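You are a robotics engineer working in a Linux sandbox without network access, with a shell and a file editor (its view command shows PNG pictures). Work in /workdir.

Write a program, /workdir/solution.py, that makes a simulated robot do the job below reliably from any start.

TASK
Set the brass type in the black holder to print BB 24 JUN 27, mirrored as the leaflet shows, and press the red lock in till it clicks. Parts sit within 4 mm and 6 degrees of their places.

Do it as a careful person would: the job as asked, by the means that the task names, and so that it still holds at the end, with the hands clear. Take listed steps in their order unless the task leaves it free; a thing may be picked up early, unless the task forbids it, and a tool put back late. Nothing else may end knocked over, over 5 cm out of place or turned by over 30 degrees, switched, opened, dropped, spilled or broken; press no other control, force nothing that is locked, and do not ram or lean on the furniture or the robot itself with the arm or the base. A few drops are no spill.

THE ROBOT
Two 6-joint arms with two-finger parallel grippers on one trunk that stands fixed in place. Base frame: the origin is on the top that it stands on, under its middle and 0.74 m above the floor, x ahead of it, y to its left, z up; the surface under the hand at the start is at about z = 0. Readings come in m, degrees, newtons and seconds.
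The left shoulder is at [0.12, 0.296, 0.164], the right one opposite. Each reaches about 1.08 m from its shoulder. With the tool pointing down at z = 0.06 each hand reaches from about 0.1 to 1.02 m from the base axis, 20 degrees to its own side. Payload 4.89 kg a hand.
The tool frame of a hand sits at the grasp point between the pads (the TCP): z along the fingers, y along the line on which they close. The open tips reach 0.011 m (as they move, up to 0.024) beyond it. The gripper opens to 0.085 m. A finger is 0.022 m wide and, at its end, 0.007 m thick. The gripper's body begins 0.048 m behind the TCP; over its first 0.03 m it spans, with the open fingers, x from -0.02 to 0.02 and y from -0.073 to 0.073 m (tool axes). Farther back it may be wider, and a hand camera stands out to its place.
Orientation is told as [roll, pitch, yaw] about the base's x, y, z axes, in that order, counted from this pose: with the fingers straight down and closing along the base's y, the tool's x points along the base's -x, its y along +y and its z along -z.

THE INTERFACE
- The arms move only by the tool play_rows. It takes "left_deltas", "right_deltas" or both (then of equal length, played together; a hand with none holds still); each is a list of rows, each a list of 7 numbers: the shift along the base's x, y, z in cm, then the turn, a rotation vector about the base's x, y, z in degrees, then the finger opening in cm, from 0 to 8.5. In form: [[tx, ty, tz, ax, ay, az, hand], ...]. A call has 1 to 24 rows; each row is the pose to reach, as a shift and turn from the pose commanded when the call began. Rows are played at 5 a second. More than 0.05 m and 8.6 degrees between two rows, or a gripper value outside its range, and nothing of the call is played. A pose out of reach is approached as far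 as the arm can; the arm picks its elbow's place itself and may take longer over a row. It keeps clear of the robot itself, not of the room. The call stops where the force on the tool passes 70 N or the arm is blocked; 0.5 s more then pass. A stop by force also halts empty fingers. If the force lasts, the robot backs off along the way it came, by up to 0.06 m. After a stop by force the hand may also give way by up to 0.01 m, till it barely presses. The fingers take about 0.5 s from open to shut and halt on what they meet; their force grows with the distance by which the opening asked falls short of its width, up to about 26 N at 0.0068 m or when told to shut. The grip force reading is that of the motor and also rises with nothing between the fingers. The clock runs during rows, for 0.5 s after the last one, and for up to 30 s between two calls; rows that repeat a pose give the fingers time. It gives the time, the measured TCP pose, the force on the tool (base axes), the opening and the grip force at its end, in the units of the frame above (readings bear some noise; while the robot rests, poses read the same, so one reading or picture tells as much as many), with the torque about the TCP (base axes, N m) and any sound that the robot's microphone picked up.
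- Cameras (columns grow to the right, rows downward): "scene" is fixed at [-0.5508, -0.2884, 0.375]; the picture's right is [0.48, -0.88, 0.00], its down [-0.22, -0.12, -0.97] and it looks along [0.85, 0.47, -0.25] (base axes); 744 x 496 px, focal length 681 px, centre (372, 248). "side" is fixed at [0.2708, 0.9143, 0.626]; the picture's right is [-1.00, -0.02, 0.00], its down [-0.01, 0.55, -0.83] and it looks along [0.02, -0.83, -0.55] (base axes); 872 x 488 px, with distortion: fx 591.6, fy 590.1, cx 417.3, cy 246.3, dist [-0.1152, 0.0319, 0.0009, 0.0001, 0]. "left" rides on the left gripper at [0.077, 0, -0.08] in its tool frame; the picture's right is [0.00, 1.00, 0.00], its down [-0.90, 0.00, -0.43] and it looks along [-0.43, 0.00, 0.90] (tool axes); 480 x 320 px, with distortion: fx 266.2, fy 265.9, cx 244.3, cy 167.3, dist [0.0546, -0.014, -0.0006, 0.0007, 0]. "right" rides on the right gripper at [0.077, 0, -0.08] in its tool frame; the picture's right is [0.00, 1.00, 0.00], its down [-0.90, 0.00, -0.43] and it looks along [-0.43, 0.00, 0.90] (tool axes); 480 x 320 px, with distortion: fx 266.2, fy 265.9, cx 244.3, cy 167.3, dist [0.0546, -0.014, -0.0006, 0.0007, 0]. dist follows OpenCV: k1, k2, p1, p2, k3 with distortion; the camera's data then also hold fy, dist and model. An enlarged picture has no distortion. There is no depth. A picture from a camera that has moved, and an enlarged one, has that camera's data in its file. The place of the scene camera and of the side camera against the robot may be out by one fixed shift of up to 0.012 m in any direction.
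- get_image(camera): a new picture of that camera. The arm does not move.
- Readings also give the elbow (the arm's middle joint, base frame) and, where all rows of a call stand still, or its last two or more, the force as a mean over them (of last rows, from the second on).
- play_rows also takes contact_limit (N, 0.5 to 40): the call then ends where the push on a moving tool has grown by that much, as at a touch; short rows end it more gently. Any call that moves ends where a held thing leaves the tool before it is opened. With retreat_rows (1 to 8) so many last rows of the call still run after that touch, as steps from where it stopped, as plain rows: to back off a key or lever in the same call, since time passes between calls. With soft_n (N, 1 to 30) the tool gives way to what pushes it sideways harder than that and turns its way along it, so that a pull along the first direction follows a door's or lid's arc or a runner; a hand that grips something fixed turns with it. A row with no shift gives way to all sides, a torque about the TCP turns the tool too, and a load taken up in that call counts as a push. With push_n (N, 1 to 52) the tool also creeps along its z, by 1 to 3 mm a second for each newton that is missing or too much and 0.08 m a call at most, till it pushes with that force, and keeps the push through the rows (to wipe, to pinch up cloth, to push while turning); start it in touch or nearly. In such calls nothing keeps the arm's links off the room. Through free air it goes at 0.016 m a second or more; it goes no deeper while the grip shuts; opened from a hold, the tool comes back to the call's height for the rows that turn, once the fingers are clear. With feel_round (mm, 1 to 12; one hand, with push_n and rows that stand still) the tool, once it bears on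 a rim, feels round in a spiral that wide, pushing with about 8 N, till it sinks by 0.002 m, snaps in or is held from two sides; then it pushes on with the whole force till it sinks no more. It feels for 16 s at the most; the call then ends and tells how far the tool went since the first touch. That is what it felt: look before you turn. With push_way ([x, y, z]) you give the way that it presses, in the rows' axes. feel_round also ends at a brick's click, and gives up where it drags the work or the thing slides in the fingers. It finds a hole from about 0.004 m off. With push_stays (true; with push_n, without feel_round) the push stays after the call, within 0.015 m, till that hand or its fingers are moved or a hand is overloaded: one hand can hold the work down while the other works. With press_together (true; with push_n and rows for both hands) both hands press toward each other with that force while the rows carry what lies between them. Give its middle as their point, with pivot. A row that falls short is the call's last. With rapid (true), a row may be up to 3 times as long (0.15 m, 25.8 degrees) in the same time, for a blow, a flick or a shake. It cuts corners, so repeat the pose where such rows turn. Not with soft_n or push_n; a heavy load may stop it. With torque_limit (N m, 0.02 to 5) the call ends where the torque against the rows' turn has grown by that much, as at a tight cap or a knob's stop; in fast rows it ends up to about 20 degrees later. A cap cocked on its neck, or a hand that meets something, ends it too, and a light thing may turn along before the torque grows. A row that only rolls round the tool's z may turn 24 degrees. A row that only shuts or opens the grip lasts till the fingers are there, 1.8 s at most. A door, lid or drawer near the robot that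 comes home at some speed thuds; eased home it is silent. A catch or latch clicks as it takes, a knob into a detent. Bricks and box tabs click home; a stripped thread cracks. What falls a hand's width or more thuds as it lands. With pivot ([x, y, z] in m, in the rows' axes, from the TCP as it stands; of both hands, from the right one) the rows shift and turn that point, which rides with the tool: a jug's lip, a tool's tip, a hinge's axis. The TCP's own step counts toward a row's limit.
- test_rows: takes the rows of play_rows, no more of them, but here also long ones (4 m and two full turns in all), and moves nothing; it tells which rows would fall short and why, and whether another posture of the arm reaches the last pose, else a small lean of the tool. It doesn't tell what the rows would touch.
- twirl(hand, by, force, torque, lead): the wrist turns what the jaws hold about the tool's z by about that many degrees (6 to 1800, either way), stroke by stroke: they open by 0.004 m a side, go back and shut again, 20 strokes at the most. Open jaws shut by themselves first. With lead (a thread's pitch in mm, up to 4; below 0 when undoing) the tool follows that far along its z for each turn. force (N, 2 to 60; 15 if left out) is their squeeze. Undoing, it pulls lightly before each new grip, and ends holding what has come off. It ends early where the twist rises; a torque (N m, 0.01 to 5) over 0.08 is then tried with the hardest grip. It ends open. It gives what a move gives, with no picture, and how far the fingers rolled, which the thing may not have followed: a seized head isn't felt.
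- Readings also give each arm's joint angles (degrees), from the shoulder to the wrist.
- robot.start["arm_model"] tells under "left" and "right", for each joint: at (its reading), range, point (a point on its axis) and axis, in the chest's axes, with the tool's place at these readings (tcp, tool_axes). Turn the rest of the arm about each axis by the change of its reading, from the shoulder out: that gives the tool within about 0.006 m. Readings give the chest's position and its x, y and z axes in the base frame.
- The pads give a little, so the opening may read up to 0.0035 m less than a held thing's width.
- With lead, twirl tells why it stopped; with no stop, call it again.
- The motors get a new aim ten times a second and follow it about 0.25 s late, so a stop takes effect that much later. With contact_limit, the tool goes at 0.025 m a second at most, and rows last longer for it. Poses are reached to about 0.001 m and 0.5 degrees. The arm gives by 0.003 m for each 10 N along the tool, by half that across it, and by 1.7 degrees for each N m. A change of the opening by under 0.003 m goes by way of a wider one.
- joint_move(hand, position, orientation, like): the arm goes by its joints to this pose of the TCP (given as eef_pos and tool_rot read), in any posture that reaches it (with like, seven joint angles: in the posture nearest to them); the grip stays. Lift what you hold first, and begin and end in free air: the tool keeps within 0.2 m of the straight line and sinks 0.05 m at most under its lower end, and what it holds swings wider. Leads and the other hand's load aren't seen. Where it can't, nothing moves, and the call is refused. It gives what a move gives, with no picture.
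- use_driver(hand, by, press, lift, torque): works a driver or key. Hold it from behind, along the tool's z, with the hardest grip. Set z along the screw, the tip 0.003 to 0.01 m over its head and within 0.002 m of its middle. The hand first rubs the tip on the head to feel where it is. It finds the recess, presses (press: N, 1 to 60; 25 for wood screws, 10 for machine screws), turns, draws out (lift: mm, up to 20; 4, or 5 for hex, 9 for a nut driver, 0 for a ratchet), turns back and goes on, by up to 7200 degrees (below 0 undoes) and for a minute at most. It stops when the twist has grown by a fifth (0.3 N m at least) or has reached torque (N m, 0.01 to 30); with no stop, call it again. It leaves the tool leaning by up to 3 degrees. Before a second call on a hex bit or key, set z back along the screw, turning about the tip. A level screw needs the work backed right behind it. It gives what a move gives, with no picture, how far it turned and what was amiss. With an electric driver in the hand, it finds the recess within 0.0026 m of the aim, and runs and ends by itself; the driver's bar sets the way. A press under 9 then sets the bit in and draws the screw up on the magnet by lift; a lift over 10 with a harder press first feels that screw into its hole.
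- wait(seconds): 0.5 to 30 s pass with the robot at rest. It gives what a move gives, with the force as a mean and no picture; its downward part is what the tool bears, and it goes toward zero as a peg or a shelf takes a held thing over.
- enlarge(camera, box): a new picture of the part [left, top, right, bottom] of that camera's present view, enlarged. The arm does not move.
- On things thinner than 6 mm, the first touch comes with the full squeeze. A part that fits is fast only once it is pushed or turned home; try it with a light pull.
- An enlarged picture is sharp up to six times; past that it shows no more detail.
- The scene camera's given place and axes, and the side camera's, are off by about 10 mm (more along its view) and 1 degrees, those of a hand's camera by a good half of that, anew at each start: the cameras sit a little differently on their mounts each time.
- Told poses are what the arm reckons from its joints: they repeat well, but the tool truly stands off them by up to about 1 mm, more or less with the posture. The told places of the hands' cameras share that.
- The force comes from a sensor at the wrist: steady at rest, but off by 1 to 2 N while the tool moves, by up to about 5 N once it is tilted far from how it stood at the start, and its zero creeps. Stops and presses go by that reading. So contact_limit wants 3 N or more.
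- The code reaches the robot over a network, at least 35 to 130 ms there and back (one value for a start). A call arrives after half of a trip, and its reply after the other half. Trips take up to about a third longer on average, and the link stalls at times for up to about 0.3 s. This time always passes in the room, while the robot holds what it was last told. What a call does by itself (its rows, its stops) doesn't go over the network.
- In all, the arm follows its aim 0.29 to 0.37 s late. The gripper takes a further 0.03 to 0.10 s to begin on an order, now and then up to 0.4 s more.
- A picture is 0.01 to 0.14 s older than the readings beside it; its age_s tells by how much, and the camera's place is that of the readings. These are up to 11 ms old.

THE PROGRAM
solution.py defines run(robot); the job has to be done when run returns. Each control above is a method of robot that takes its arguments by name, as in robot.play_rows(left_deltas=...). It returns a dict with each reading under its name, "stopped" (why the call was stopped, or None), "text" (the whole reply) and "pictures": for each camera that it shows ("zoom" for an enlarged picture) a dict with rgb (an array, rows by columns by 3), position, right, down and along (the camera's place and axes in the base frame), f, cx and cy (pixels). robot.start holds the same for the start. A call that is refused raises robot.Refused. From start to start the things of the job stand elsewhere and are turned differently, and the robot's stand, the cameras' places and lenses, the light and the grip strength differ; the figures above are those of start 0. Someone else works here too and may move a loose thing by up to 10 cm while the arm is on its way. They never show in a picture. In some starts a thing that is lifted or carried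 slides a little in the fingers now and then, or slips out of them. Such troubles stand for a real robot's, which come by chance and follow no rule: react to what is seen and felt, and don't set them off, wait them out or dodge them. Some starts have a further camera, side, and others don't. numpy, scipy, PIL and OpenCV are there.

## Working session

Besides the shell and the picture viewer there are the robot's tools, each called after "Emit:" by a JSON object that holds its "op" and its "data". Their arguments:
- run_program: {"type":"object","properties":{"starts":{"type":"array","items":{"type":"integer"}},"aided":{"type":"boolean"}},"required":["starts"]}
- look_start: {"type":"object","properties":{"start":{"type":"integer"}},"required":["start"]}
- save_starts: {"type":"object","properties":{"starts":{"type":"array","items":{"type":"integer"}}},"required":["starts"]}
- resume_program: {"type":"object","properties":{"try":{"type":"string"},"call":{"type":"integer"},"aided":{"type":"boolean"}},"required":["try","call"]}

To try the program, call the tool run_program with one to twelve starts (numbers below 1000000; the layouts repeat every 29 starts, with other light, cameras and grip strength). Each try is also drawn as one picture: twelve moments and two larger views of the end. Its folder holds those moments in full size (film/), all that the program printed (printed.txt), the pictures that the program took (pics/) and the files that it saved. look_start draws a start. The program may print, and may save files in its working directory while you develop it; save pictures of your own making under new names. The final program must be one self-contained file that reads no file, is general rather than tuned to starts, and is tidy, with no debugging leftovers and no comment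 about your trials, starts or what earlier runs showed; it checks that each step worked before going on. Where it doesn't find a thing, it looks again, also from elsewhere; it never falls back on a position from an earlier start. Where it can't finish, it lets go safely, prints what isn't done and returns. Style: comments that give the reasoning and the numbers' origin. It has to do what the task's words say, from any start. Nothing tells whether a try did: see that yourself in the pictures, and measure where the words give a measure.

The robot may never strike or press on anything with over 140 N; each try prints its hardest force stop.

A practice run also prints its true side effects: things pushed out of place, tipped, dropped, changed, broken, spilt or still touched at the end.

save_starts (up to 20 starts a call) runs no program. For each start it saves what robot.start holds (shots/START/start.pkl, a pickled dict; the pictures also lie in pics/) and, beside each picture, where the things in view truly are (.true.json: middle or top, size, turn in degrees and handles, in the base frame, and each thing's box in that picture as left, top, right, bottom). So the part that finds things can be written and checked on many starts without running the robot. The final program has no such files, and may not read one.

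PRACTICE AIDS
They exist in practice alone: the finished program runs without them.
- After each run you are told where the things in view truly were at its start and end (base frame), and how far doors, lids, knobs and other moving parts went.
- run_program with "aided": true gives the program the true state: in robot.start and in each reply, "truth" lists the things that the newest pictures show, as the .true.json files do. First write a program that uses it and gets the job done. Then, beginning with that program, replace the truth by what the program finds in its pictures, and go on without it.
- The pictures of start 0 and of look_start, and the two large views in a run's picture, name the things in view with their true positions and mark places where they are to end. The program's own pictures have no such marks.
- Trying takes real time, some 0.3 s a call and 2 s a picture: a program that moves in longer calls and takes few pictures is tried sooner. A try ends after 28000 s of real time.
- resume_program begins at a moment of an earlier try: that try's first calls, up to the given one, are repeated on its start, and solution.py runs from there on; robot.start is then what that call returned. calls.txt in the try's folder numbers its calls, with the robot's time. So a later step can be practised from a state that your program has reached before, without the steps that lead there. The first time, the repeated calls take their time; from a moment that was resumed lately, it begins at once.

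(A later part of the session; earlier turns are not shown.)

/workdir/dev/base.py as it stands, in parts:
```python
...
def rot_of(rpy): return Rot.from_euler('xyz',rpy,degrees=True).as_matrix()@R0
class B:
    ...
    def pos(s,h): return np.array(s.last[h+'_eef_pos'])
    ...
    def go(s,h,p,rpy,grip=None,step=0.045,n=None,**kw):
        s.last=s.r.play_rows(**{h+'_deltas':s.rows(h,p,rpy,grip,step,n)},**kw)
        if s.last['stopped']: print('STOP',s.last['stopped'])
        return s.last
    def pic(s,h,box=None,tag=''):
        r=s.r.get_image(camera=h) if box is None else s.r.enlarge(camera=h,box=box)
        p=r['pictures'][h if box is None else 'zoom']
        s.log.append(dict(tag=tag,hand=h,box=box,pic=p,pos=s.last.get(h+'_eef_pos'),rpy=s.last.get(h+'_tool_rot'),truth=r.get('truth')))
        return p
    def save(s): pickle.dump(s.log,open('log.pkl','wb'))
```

View /tmp/a.png

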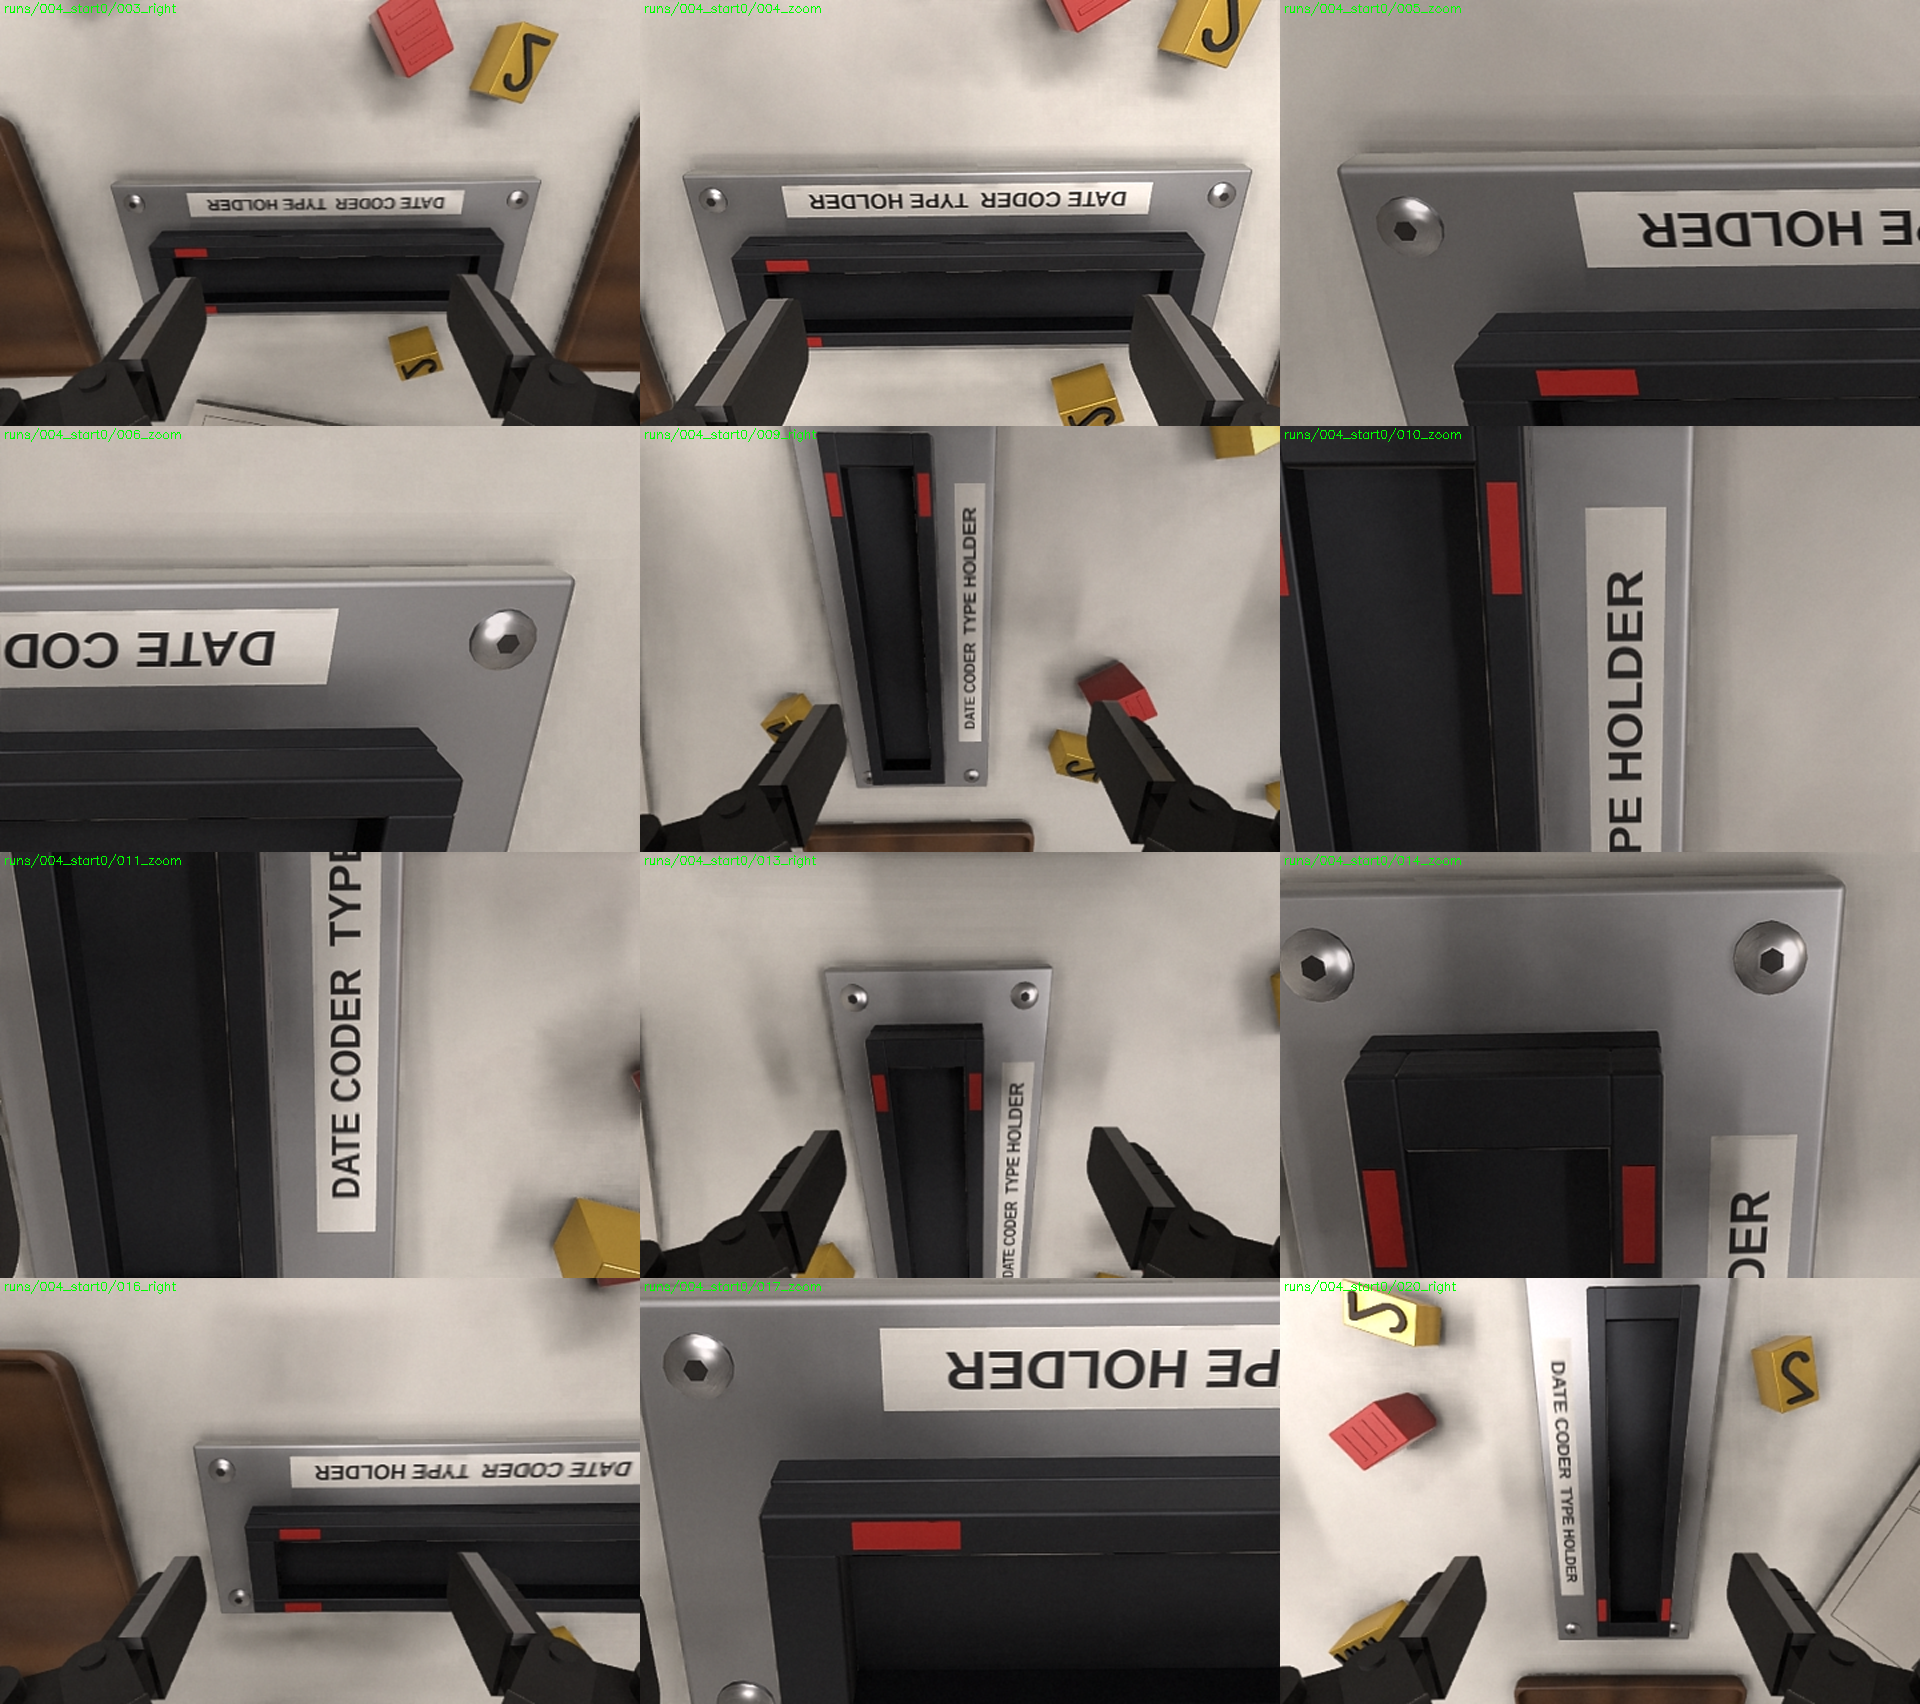

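```bash
cd /workdir; cat >> dev/base.py <<'E'
    def look(s,h,P,rpy,dist,off=0.,size=None,tag='',via=None):
        """put P at angle off (deg, + = down in picture) from the optical axis at distance dist"""
        R=rot_of(rpy); a=np.radians(25.4+off)
        d=R@np.array([-np.sin(a),0,np.cos(a)])
        tcp=np.array(P)-dist*d-R@np.array([0.077,0,-0.08])
        if via: 
            s.go(h,[*s.pos(h)[:2],via],s.rpy(h)); s.go(h,[*tcp[:2],via],rpy)
        s.go(h,tcp,rpy)
        v=167.3+266*np.tan(np.radians(off)); hh=min(v,size/2/dist*266)
        return s.pic(h,[244.3-1.5*hh,v-hh,244.3+1.5*hh,v+hh],tag)
E
cat dev/base.py > solution.py; cat >> solution.py <<'E'
def run(robot):
    b=B(robot)
    b.go('left',[0.4,0.55,0.36],[0,0,0])
    b.go('right',[0.3,0,0.28],[0,0,0])
    H=[0.309,0,0.015]
    for rpy,dist,size in [([0,0,0],.25,.17),([0,-20,0],.25,.17),([20,0,0],.25,.17),([-20,0,0],.25,.17),([0,0,45],.25,.2),([0,0,90],.27,.24),([0,0,135],.25,.22),([0,0,180],.25,.17),([0,0,90],.25,.22),([0,0,0],.35,.17),([0,0,-45],.25,.22),([0,0,-90],.27,.24),([0,0,0],.2,.17)]:
        b.look('right',H,rpy,dist,-5,size,'holder')
    for y in(-.075,.075):
        for rpy in([0,0,0],[0,-20,0],[0,0,-70],[0,0,0],[0,0,90],[0,0,170],[0,0,90]):
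            b.look('right',[0.309,y,0.02],rpy,.18,-5,.07,'end')
    b.go('right',[0.3,0,0.15],[0,0,0])
    for t in robot.start['truth']:
        if 'slug' in t['name'] or 'lock' in t['name']:
            P=t['centre'][:2]+[t['foot_top_z'][1]]
            if P[0]<0.1 or P[1]>0.2: continue
            for rpy,off in (([0,0,0],-17),([0,0,90],0),([0,0,-45],0)):
                b.look('right',P,rpy,.2,off,.055,t['name'])
    b.go('right',[0.35,-0.4,0.25],[0,0,0])
    b.go('left',[0.3,0.3,0.25],[0,0,0])
    for t in robot.start['truth']:
        if 'slug' in t['name'] or 'lock' in t['name']:
            P=t['centre'][:2]+[t['foot_top_z'][1]]
            if not(P[0]<0.1 or P[1]>0.2): continue
            for rpy,off in (([0,0,0],-17),([0,0,-90],0),([0,0,45],0)) if P[0]>.1 else (([0,0,-90],-17),([0,0,-135],0),([0,0,-90],0)):
                b.look('left',P,rpy,.2,off,.055,t['name'])
    b.save()
E
```

```text
(no output)
```

Emit:
{"op": "run_program", "data": {"starts": [0], "aided": true}}

```text
start 0: the program ran to its end; ended at 179 s after 125 calls; force stops 0; side effects: none; picture: runs/005_start0/film.png
truly, at the start (base frame, m): figure seven type slug middle [0.443, 0.42, 0.013], turned -11.0 degrees; figure two type slug middle [0.393, 0.058, 0.013], turned 21.0 degrees; june type slug middle [0.161, -0.105, 0.013], turned 28.0 degrees; figure four type slug middle [0.066, 0.122, 0.013], turned 112.0 degrees; figure two type slug middle [0.219, 0.083, 0.013], turned -107.0 degrees; best before type slug middle [0.481, -0.217, 0.013], turned -19.0 degrees; type lock middle [0.205, 0.035, 0.017], turned -59.0 degrees; leaflet middle [0.595, 0.078, 0.133], turned -106.0 degrees; july type slug middle [0.29, -0.225, 0.018], turned -88.0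 degrees; figure five type slug middle [0.29, 0.335, 0.018], turned -88.0 degrees; figure three type slug middle [0.36, 0.27, 0.018], turned -92.0 degrees; word tray middle [0.325, -0.27, 0.006], turned -90.0 degrees; january type slug middle [0.36, -0.315, 0.018], turned -87.0 degrees; figure tray middle [0.325, 0.27, 0.006], turned -90.0 degrees
truly, at the end (base frame, m): figure seven type slug middle [0.443, 0.42, 0.013], turned -11.0 degrees; figure two type slug middle [0.393, 0.058, 0.013], turned 21.0 degrees; june type slug middle [0.161, -0.105, 0.013], turned 28.0 degrees; figure four type slug middle [0.066, 0.122, 0.013], turned 112.0 degrees; figure two type slug middle [0.219, 0.083, 0.013], turned -107.0 degrees; best before type slug middle [0.481, -0.217, 0.013], turned -19.0 degrees; type lock middle [0.205, 0.035, 0.017], turned -59.0 degrees; figure three type slug middle [0.36, 0.27, 0.018], turned -92.0 degrees; figure tray middle [0.325, 0.27, 0.006], turned -90.0 degrees; figure five type slug middle [0.29, 0.335, 0.018], turned -88.0 degrees; january type slug middle [0.36, -0.315, 0.018], turned -87.0 degrees; word tray middle [0.325, -0.27, 0.006], turned -90.0 degrees; july type slug middle [0.29, -0.225, 0.018], turned -88.0 degrees; leaflet middle [0.595, 0.078, 0.133], turned -106.0 degrees
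```

```bash
cd /workdir; cat runs/005_start0/printed.txt | cut -c1-200; python3 - <<'E'
import pickle,cv2,numpy as np
L=pickle.load(open('runs/005_start0/log.pkl','rb'))
def sh(idx,out,cols,w=360,crop=False):
    ims=[]
    for i in idx:
        im=L[i]['pic']['rgb'][:,:,::-1].copy()
        if crop: im=im[:,80:400].copy()
        im=cv2.resize(im,(w,im.shape[0]*w//im.shape[1]),interpolation=cv2.INTER_AREA)
        cv2.putText(im,str(i),(3,14),0,.5,(0,255,0));ims.append(im)
    while len(ims)%cols: ims.append(ims[0]*0)
    cv2.imwrite(out,np.vstack([np.hstack(ims[i:i+cols]) for i in range(0,len(ims),cols)]))
sh(range(27),'/tmp/a.png',5)
sh(range(27,len(L)),'/tmp/b.png',6,280,True)
E
```

```text
(no output)
```

View /tmp/a.png

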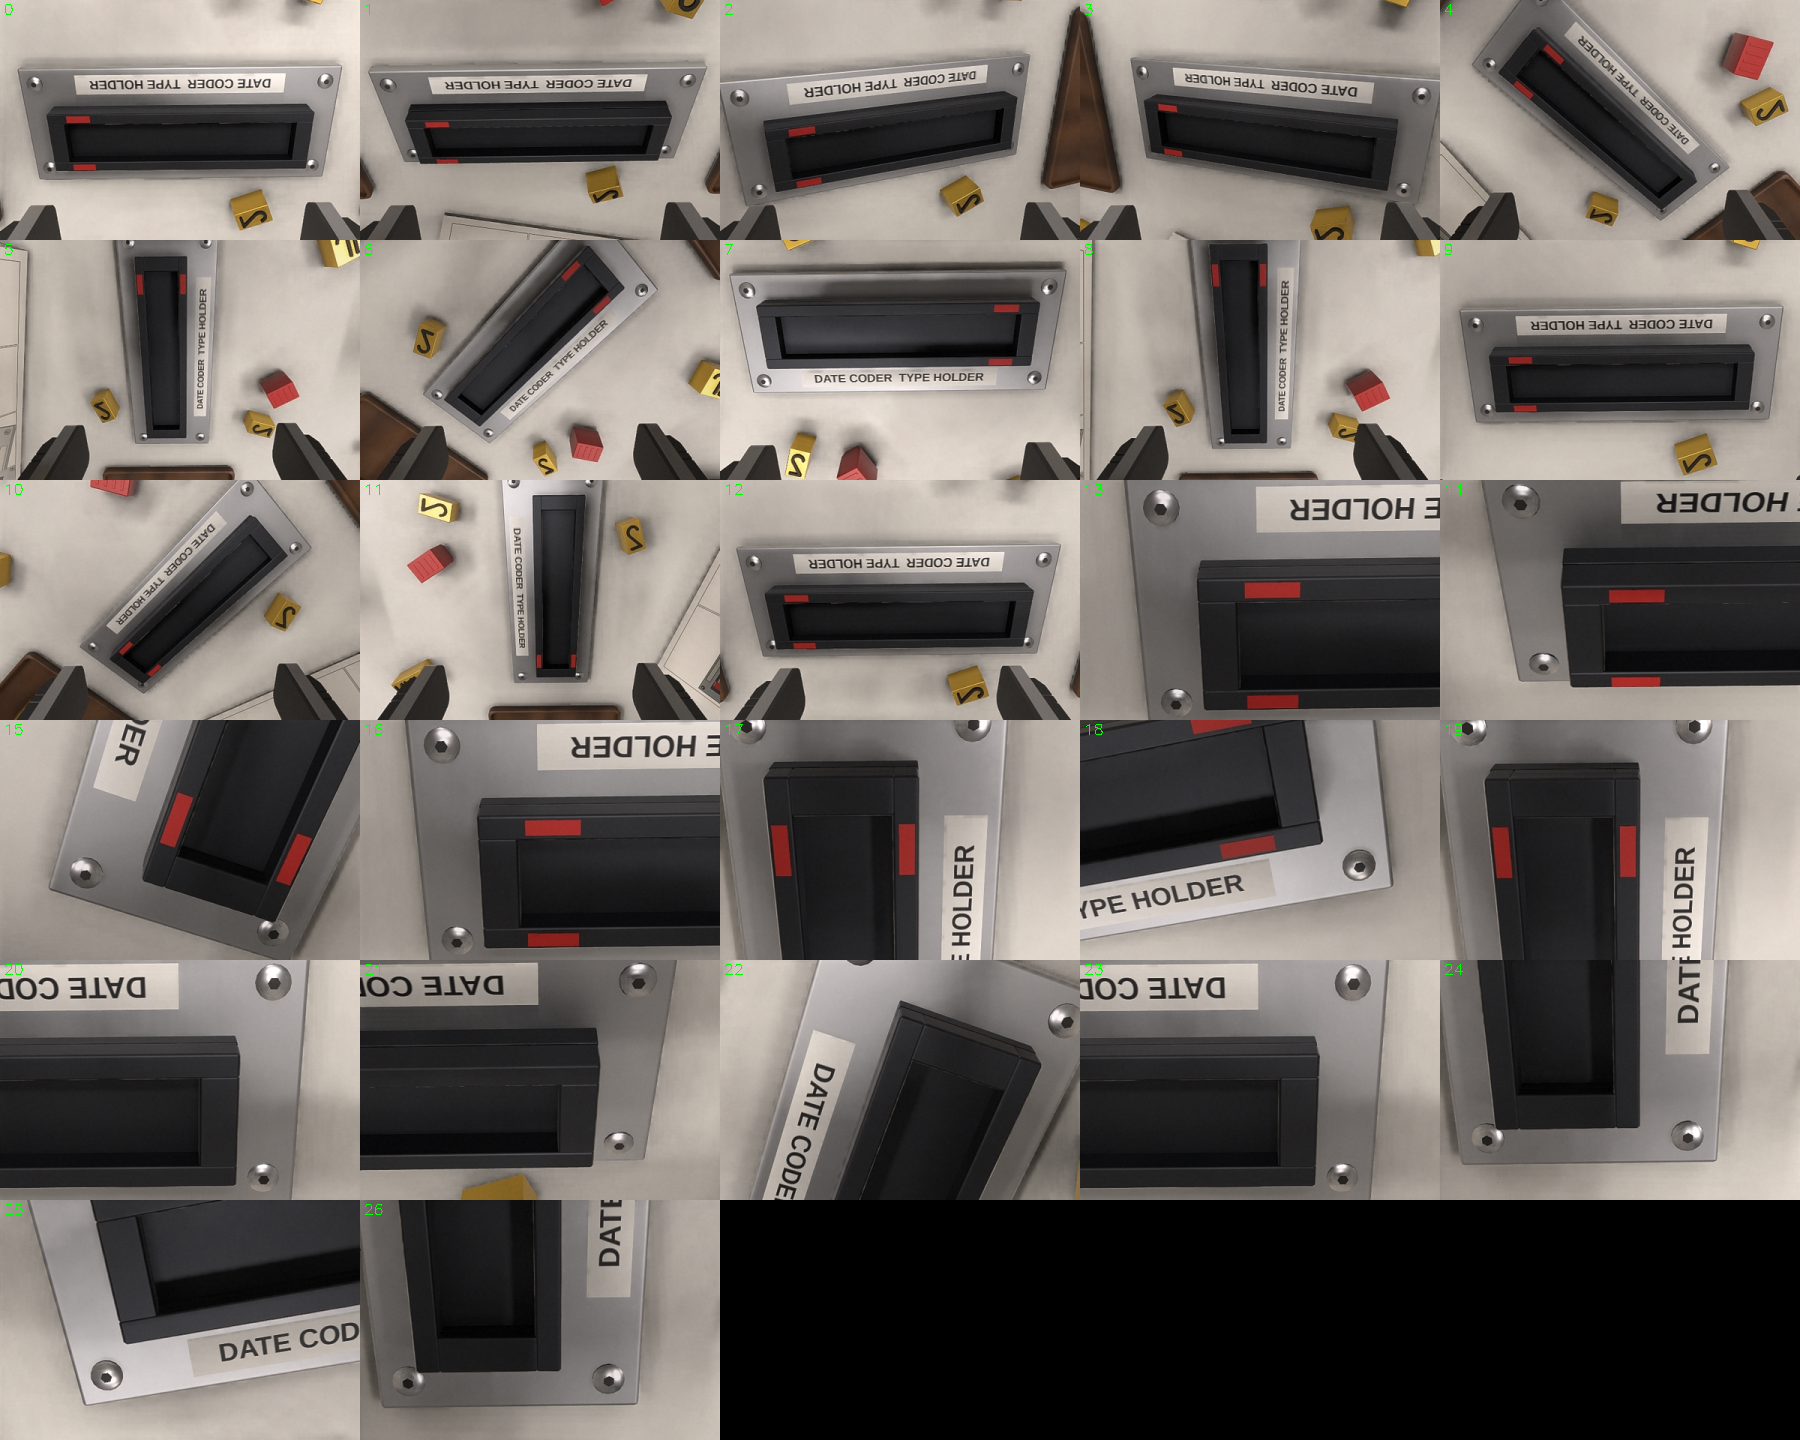

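View /tmp/b.png

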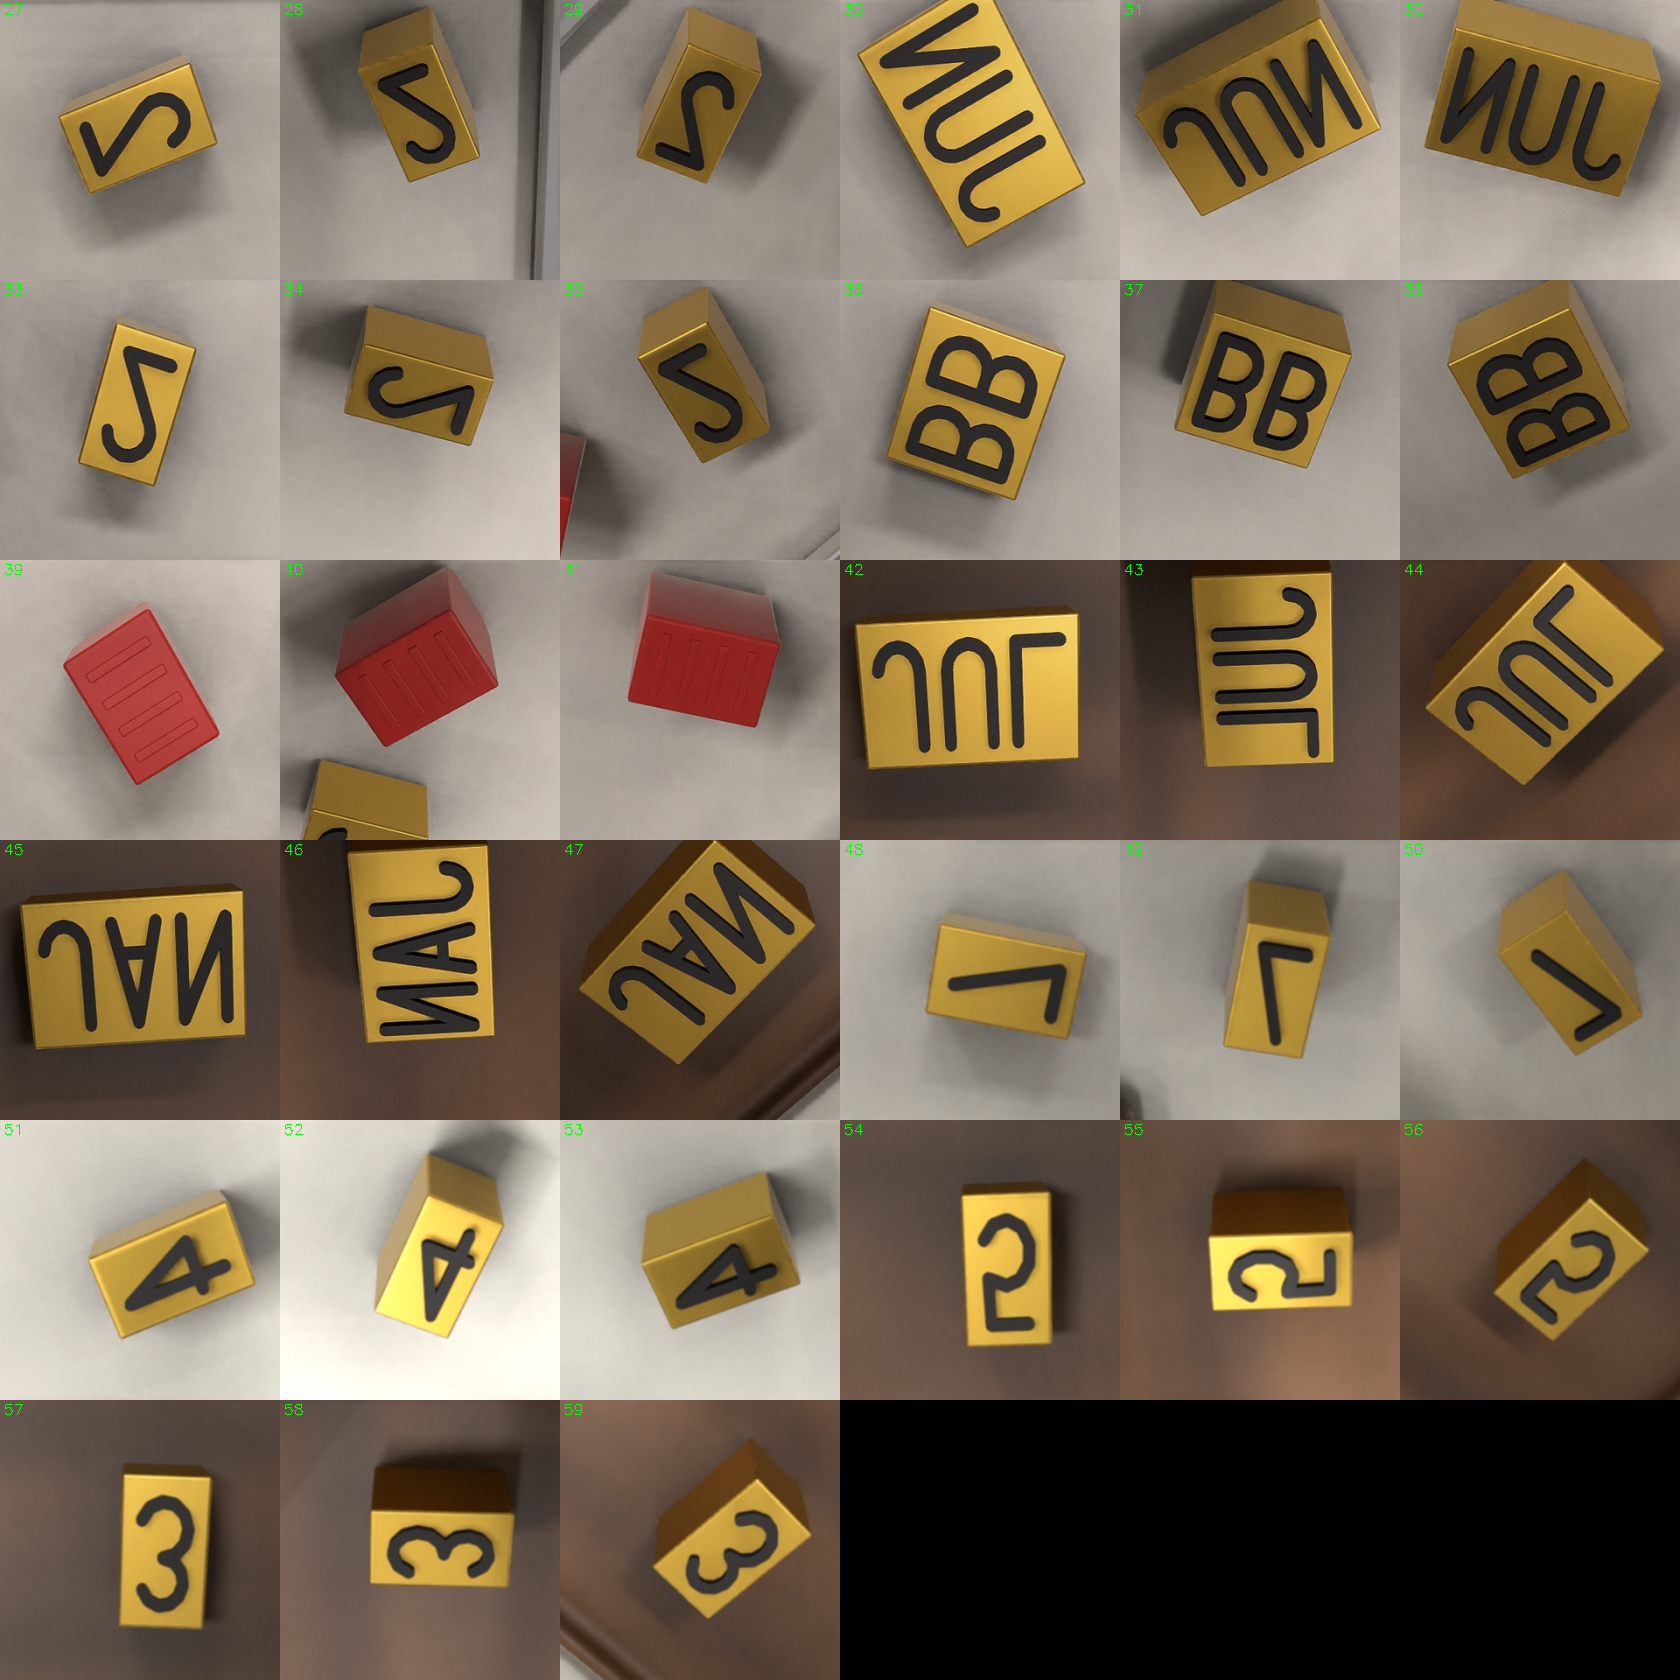

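```bash
cd /workdir; cat > dev/geo.py <<'E'
import numpy as np, cv2, pickle
from scipy.spatial.transform import Rotation as Rot
from scipy.optimize import least_squares
from scipy import ndimage as ndi
def cam(p,m=np.zeros(6)):
    R=np.stack([p['right'],p['down'],p['along']],1).astype(float)
    U,_,V=np.linalg.svd(R);R=U@V
    return R@Rot.from_rotvec(m[3:6]).as_matrix(), np.array(p['position'])+R@m[:3]
def proj(p,X,m=np.zeros(6)):
    R,c=cam(p,m); q=(np.asarray(X)-c)@R
    return q[...,:2]/q[...,2:]*p['f']+[p['cx']-.5,p['cy']-.5]
def back(p,uv,z,m=np.zeros(6)):
    R,c=cam(p,m); uv=np.asarray(uv,float)
    d=np.concatenate([(uv-[p['cx']-.5,p['cy']-.5])/p['f'],np.ones(uv.shape[:-1]+(1,))],-1)@R.T
    return c+d*((z-c[2])/d[...,2:])
def place(pose,X):
    c,s=np.cos(pose[3]),np.sin(pose[3])
    return np.asarray(X)@np.array([[c,s,0],[-s,c,0],[0,0,1]])+pose[:3]
def ortho(p,m,pose,z,xr,yr,res):
    x,y=np.meshgrid(np.arange(xr[0],xr[1]+res/2,res),np.arange(yr[1],yr[0]-res/2,-res))
    uv=proj(p,place(pose,np.stack([x,y,0*x+z],-1)),m).astype(np.float32)
    return cv2.remap(p['rgb'],uv[...,0],uv[...,1],cv2.INTER_CUBIC)
E
cat > dev/ba1.py <<'E'
from geo import *
L=pickle.load(open('../runs/005_start0/log.pkl','rb'))[:27]
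print({k:v for k,v in L[0]['pic'].items() if k!='rgb'},L[0]['box'])
# initial points from view 0 (coordinates of the 360 px sheet)
p=L[0]['pic'];k=480/360
P=[back(p,np.array(uv)*k,z) for uv,z in [((35,83),.008),((326,80),.008),((50,167),.008),((313,165),.008),((78,119),.025),((85,167),.025)]]
P=np.array(P);print(P)
m=np.zeros(6)
for it,rad in enumerate([.006,.003,.002]):
    obs=[]
    for i,l in enumerate(L):
        if it==0 and i not in(0,9,12,13,16,20,23,2,3,1):continue
        p=l['pic'];im=p['rgb'].astype(float);g=ndi.gaussian_filter(im.mean(2),.7);red=im[...,0]-im[...,1]
        for j,X in enumerate(P):
            u=proj(p,X,m);s=p['f']/np.linalg.norm(X-p['position'])
            r=int((rad+(.012 if j>3 else .002))*s)
            if min(u)<r or u[0]>479-r or u[1]>319-r: continue
            u0=u.astype(int)-r
            if j>3:
                w=red[u0[1]:u0[1]+2*r,u0[0]:u0[0]+2*r]; mk=w>w.max()/2
                if w.max()<50: continue
                c=np.array(ndi.center_of_mass(mk))[::-1]+u0
            else:
                w=g[u0[1]:u0[1]+2*r,u0[0]:u0[0]+2*r]
                d=ndi.gaussian_laplace(g,.0012*s)[u0[1]:u0[1]+2*r,u0[0]:u0[0]+2*r]
                a=np.unravel_index(d.argmax(),d.shape)
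                lab,_=ndi.label(w<w[a]+18);mk=lab==lab[a]
                if mk.sum()>(.0045*s)**2: continue
                c=np.array(ndi.center_of_mass(mk))[::-1]+u0
            obs.append((i,j,c,s))
    def res(x): return np.concatenate([(proj(L[i]['pic'],x[6:].reshape(-1,3)[j],x[:6])-c)/s*1000 for i,j,c,s in obs]+[x[:3]/.005*.1,x[3:6]/.01*.1])
    r=least_squares(res,np.r_[m,P.ravel()],loss='soft_l1',f_scale=.2,x_scale=1e-3)
    m=r.x[:6];P=r.x[6:].reshape(-1,3);print(len(obs),m[:3]*1000,np.degrees(m[3:]),np.median(abs(r.fun)),np.std(r.fun));print((P*1000).round(2))
pickle.dump((m,P),open('ba1.pkl','wb'))
e=r.fun[:-6].reshape(-1,2)
for i in range(27): print(i,L[i]['rpy'],[(j,*e[k].round(2).tolist()) for k,(a,j,c,s) in enumerate(obs) if a==i])
E
cd dev; python3 ba1.py
```

```text
{'position': array([ 0.2211, -0.0009,  0.2491]), 'right': array([-1.e-04,  1.e+00,  5.e-04]), 'down': array([ 9.035e-01, -1.000e-04,  4.285e-01]), 'along': array([ 4.285e-01,  5.000e-04, -9.035e-01]), 'f': 473.8, 'cx': 240.1, 'cy': 200.5, 'age_s': 0.027} [108.63999999999999, np.float64(53.5880155021042), 379.96000000000004, np.float64(234.4680155021042)]
[[ 0.28433095 -0.10049244  0.008     ]
 [ 0.28224112  0.09972111  0.008     ]
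 [ 0.34988706 -0.10040124  0.008     ]
 [ 0.34818219  0.10139881  0.008     ]
 [ 0.30438226 -0.06893295  0.025     ]
 [ 0.34081011 -0.06839794  0.025     ]]
37 [ 0.42993321  4.75074654 -8.63067331] [ 0.28270755 -0.2011741   0.71973277] 0.04913998674315399 0.08545148255181977
[[ 285.58 -104.82   10.28]
 [ 286.03  103.3    10.57]
 [ 353.8  -105.18    9.71]
 [ 354.07  103.11   10.26]
 [ 305.97  -71.42   26.89]
 [ 343.34  -71.6    26.82]]
96 [ 0.51325513  4.9829702  -8.44762512] [ 0.40871421 -0.13206446  0.58340779] 0.09515979443394185 0.17448466263440268
[[ 285.53 -104.51   10.2 ]
 [ 285.41  103.5    10.66]
 [ 353.43 -104.52    9.88]
 [ 353.23  103.47   10.38]
 [ 305.85  -71.11   26.67]
 [ 343.12  -71.1    26.64]]
97 [ 0.49843698  4.95908605 -8.42541596] [ 0.40450848 -0.13055058  0.5897026 ] 0.09410838910964238 0.17445070177028038
[[ 285.52 -104.51   10.19]
 [ 285.42  103.49   10.66]
 [ 353.41 -104.52    9.88]
 [ 353.26  103.45   10.39]
 [ 305.85  -71.11   26.65]
 [ 343.12  -71.1    26.63]]
0 [-0.1, 0.1, 0.0] [(0, -0.07, 0.07), (1, -0.0, 0.09), (2, -0.04, -0.05), (3, 0.07, -0.04), (4, 0.06, 0.07), (5, 0.08, 0.1)]
1 [0.3, -19.8, -0.1] [(0, -0.08, -0.08), (1, 0.12, 0.19), (2, -0.04, 0.02), (3, 0.12, 0.17), (4, -0.11, -0.21), (5, -0.05, -0.07)]
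2 [20.1, -0.1, -0.1] [(0, -0.0, -0.09), (1, 0.05, 0.01), (2, 0.05, -0.25), (4, 0.04, -0.08), (5, 0.02, -0.21)]
3 [-20.3, 0.1, 0.1] [(0, 0.13, 0.07), (1, 0.16, 0.0), (3, 0.07, 0.21), (4, 0.05, -0.01), (5, 0.1, 0.04)]
4 [0.0, -0.1, 44.9] [(1, -0.02, 0.06), (2, 0.05, -0.04), (4, 0.02, 0.04), (5, 0.07, 0.0)]
5 [-0.1, -0.1, 90.2] [(1, -0.24, -0.49), (3, -0.06, -0.25), (4, -0.38, 0.03), (5, -0.31, 0.04)]
6 [0.2, 0.2, 134.9] [(0, -0.07, -0.35), (1, 0.15, -0.61), (3, 0.34, -0.66), (4, -0.02, -0.61), (5, -0.16, -0.5)]
7 [0.0, -0.1, 180.0] [(0, -0.28, 0.0), (1, 0.27, 0.16), (2, -0.1, -0.1), (3, 0.35, 0.16), (4, -0.09, -0.18), (5, -0.05, -0.14)]
8 [-0.1, -0.1, 90.1] [(1, 0.18, -0.38), (3, 0.21, -0.51), (4, 0.11, 0.04), (5, 0.09, -0.01)]
9 [-0.2, 0.2, -0.1] [(0, -0.25, 0.23), (1, -0.09, 0.06), (2, -0.08, 0.17), (3, 0.09, 0.09), (4, -0.17, 0.17), (5, -0.13, 0.04)]
10 [0.4, 0.0, -45.0] [(0, -0.09, -0.01), (1, -0.17, -0.07), (3, -0.21, 0.05), (4, -0.24, -0.01), (5, -0.19, 0.01)]
11 [-0.2, -0.1, -89.9] [(0, -0.05, -0.05), (2, 0.24, 0.09), (4, -0.05, 0.25), (5, 0.14, 0.18)]
12 [0.1, 0.1, 0.0] [(0, -0.07, -0.29), (1, 0.04, -0.24), (2, -0.09, -0.32), (3, 0.19, -0.25), (4, -0.17, -0.23), (5, -0.07, -0.25)]
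13 [0.3, 0.1, -0.1] [(0, 0.23, 0.01), (2, 0.23, 0.05), (4, 0.17, 0.02)]
14 [-0.3, -20.1, 0.0] [(0, 0.19, 0.21), (2, 0.24, 0.04), (4, 0.13, -0.05)]
15 [0.0, 0.0, -69.9] [(0, -0.03, 0.07), (2, -0.01, 0.13), (4, -0.11, 0.14), (5, -0.15, 0.16)]
16 [-0.1, 0.1, -0.1] [(0, -0.06, -0.02), (2, -0.11, -0.06), (4, -0.06, -0.07)]
17 [0.0, -0.1, 90.1] [(4, -0.06, 0.15), (5, 0.11, 0.24)]
18 [-0.1, -0.2, 169.8] [(0, -0.02, 0.06), (4, -0.09, -0.14)]
19 [0.2, 0.1, 90.2] [(4, 0.04, 0.28), (5, 0.11, 0.26)]
20 [-0.2, 0.1, 0.0] [(1, -0.02, -0.01), (3, -0.02, 0.12)]
21 [0.2, -20.0, -0.1] [(1, 0.32, 0.22), (3, 0.28, 0.15)]
22 [0.1, 0.1, -70.0] [(3, -0.16, -0.12)]
23 [-0.1, -0.1, 0.1] [(1, 0.13, -0.04), (3, 0.1, 0.08)]
24 [-0.1, -0.1, 89.8] [(1, -0.15, 0.18), (3, -0.2, 0.07)]
25 [0.0, 0.1, 170.4] [(1, 0.06, 0.08)]
26 [0.0, 0.2, 89.9] [(1, -0.06, 0.15), (3, -0.12, 0.07)]
```

```bash
cd /workdir/dev; cat > o1.py <<'E'
from geo import *
L=pickle.load(open('../runs/005_start0/log.pkl','rb'))
m,P=pickle.load(open('ba1.pkl','rb'))
pose=np.array([0.32448,-0.00052,0,-np.pi/2])
ims=[]
for i,xr in [(13,(.05,.1)),(17,(.05,.1)),(15,(.05,.1)),(18,(.05,.1)),(20,(-.1,-.05)),(22,(-.1,-.05)),(24,(-.1,-.05)),(25,(-.1,-.05))]:
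    o=ortho(L[i]['pic'],m,pose,.0265,xr,(-.028,.028),.00011)
    o=(255*np.clip(o/110,0,1)**.8).astype(np.uint8)[:,:,::-1].copy()
    for x in np.arange(-100,101):
        u=int(round((x/1000-xr[0])/.00011)); cv2.line(o,(u,0),(u,14 if x%5==0 else 6),(0,160,0)); cv2.line(o,(u,250),(u,264 if x%5==0 else 256),(0,255,0))
        if x%10==0: cv2.putText(o,str(x),(u,26),0,.4,(255,0,0))
    for y in np.arange(-30,31):
        v=int(round((.028-y/1000)/.00011)); cv2.line(o,(220,v),(234 if y%5==0 else 226,v),(0,255,0))
        if y%10==0: cv2.putText(o,str(y),(236,v),0,.4,(0,255,255))
    ims.append(o)
cv2.imwrite('/tmp/a.png',np.vstack([np.hstack(ims[:4]),np.hstack(ims[4:])]))
E
python3 o1.py
```

```text
(no output)
```

View /tmp/a.png

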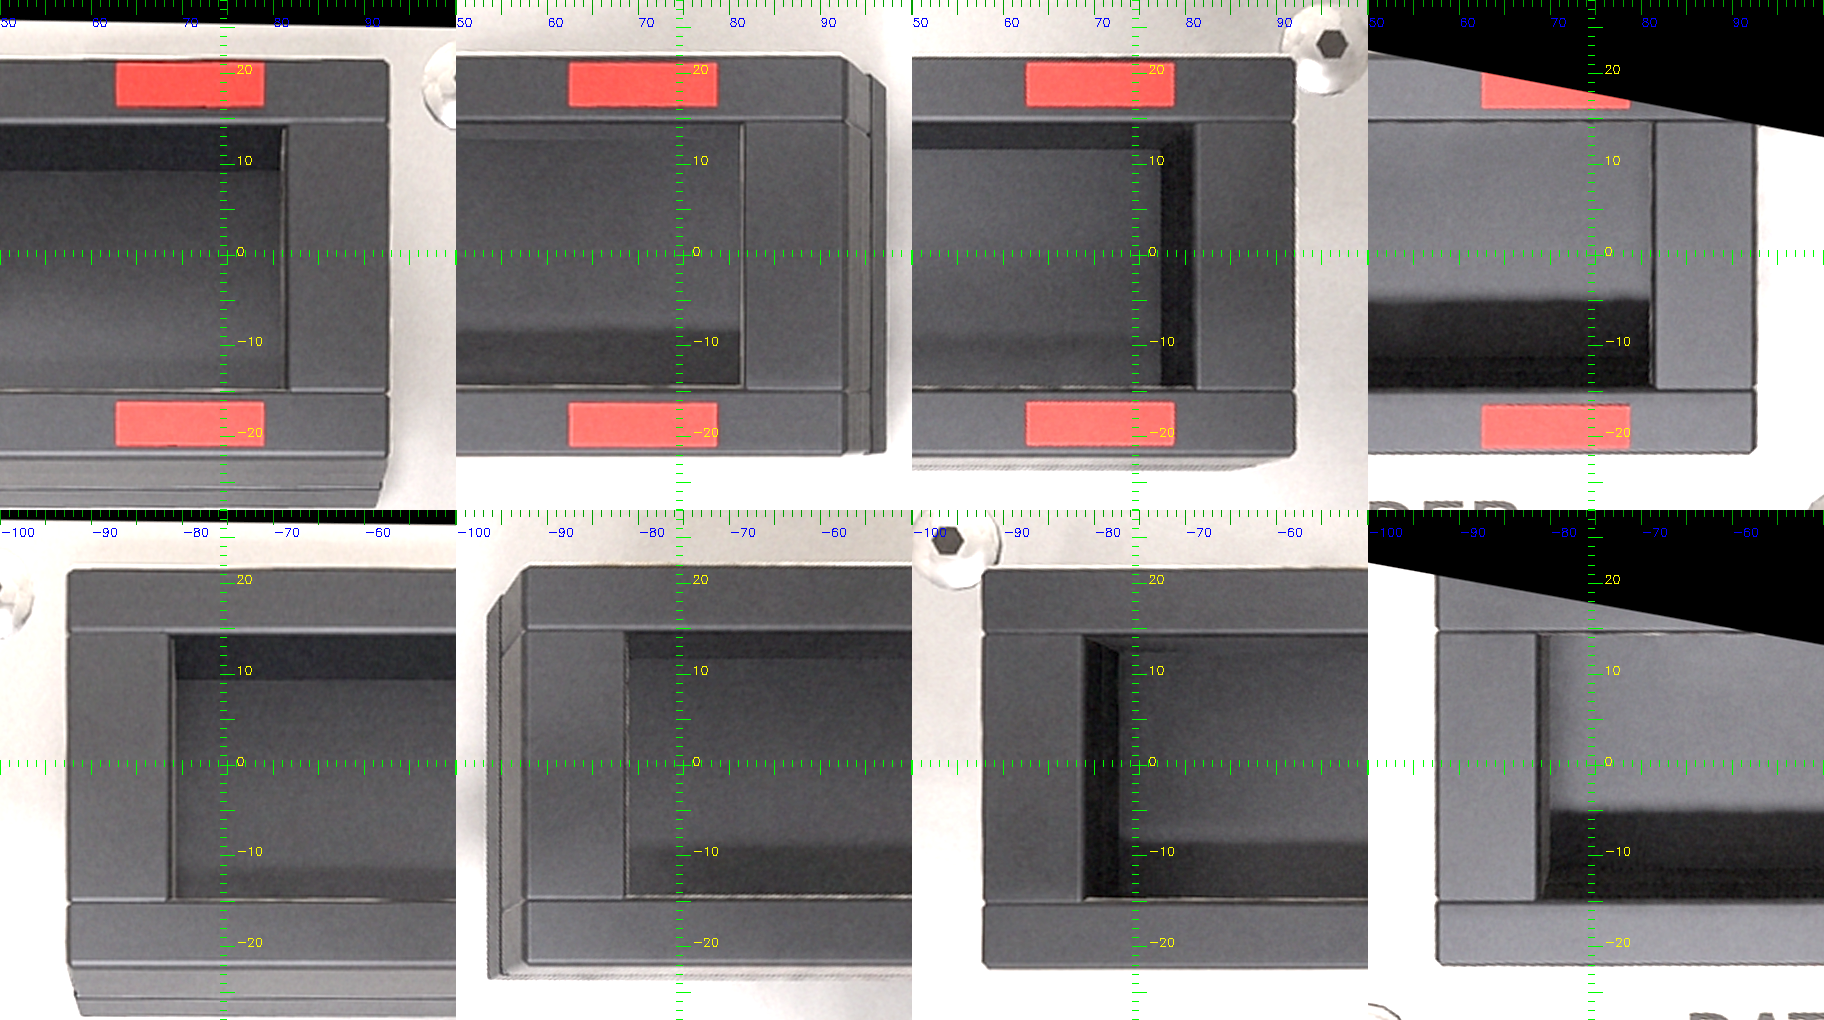

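```bash
cd /workdir/dev; cat > g1.py <<'E'
from geo import *
L=pickle.load(open('../runs/005_start0/log.pkl','rb'))
m,P=pickle.load(open('ba1.pkl','rb'))
# top-face corners read from the contact sheet (280 px tiles of the centre 320 px), refined on edges
C={'2':(33,[(118,323),(196,349),(155,486),(79,462)],16,-107),'JUN':(30,None,44,28),'BB':(36,[(931,308),(1065,354),(1015,499),(888,455)],30,-19),
'JUL':(42,[(856,625),(1078,614),(1078,757),(869,768)],44,-88),'JAN':(45,[(21,906),(243,891),(245,1034),(36,1048)],44,-87),
'7':(48,[(942,925),(1086,953),(1068,1038),(926,1012)],16,-11),'4':(51,[(90,1260),(225,1201),(255,1283),(122,1337)],16,112),
'5':(54,[(962,1195),(1050,1192),(1051,1343),(968,1346)],16,-88),'3':(57,[(124,1473),(211,1477),(202,1628),(120,1624)],16,-92)}
C['JUN']=(30,[(858,54),(975,-12),(1085,182),(968,247)],44,28)
out={};ims=[]
for n,(i,cs,w,yaw) in C.items():
    k=i-27;p=L[i]['pic'];uv=(np.array(cs,float)-[k%6*280,k//6*280])*320/280+[80,0]
    mm=m if L[i]['hand']=='right' else 0*m
    X=back(p,uv,.026,mm);c=X.mean(0);pose=np.r_[c,np.radians(yaw)]
    loc=(X-c)@place(np.r_[0,0,0,pose[3]],np.eye(3)).T
    M=np.sign(loc[:,:2])*[w/2,14]
    H=cv2.getPerspectiveTransform(M.astype(np.float32),uv.astype(np.float32))
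    im=p['rgb'].astype(float);yel=(im[...,0]+im[...,1])/2-im[...,2]
    for it in range(3):
        obs=[]
        for ax in(0,1):
            for sg in(-1,1):
                for t in np.linspace(-.8,.8,15):
                    d=np.linspace(-.8,.8,33);q=np.zeros((33,2));q[:,ax]=sg*((w/2,14)[ax]+d);q[:,1-ax]=t*(w/2,14)[1-ax]
                    u=cv2.perspectiveTransform(q[None],H)[0];pr=ndi.map_coordinates(yel,u.T[::-1],order=1,cval=np.nan)
                    if np.isnan(pr).any():continue
                    g=-ndi.gaussian_filter1d(pr,2,order=1);obs.append((ax,sg*(w/2,14)[ax],u[g.argmax()]))
        f=lambda h:np.array([cv2.perspectiveTransform(u[None,None],np.r_[h,1].reshape(3,3))[0,0,ax]-v for ax,v,u in obs])
        Hi=np.linalg.inv(H);r=least_squares(f,(Hi/Hi[2,2]).ravel()[:8],loss='soft_l1',f_scale=.05,x_scale='jac');H=np.linalg.inv(np.r_[r.x,1].reshape(3,3))
    x,y=np.meshgrid(np.arange(-w/2-1,w/2+1.01,.05),np.arange(15,-15.01,-.05))
    u=cv2.perspectiveTransform(np.stack([x,y],-1),H).astype(np.float32)
    o=cv2.remap(p['rgb'],u[...,0],u[...,1],cv2.INTER_CUBIC);out[n]=(o.copy(),x,y);o=o[:,:,::-1].copy()
    for a in range(-22,23,2):
        for b in range(-14,15,2):
            cv2.circle(o,(int((a+w/2+1)/.05),int((15-b)/.05)),3 if a%10==0 and b%10==0 else 1,(255,255,255) if a%10==0 or b%10==0 else(255,100,0),-1)
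    ims.append(o)
pickle.dump(out,open('faces.pkl','wb'))
rows=[np.hstack([ims[i] for i in r]) for r in([0,5,6,7,8],[1,2],[3,4])];W=max(r.shape[1] for r in rows)
cv2.imwrite('/tmp/a.png',np.vstack([np.pad(r,((0,0),(0,W-r.shape[1]),(0,0))) for r in rows]))
E
python3 g1.py
```

```text
(no output)
```

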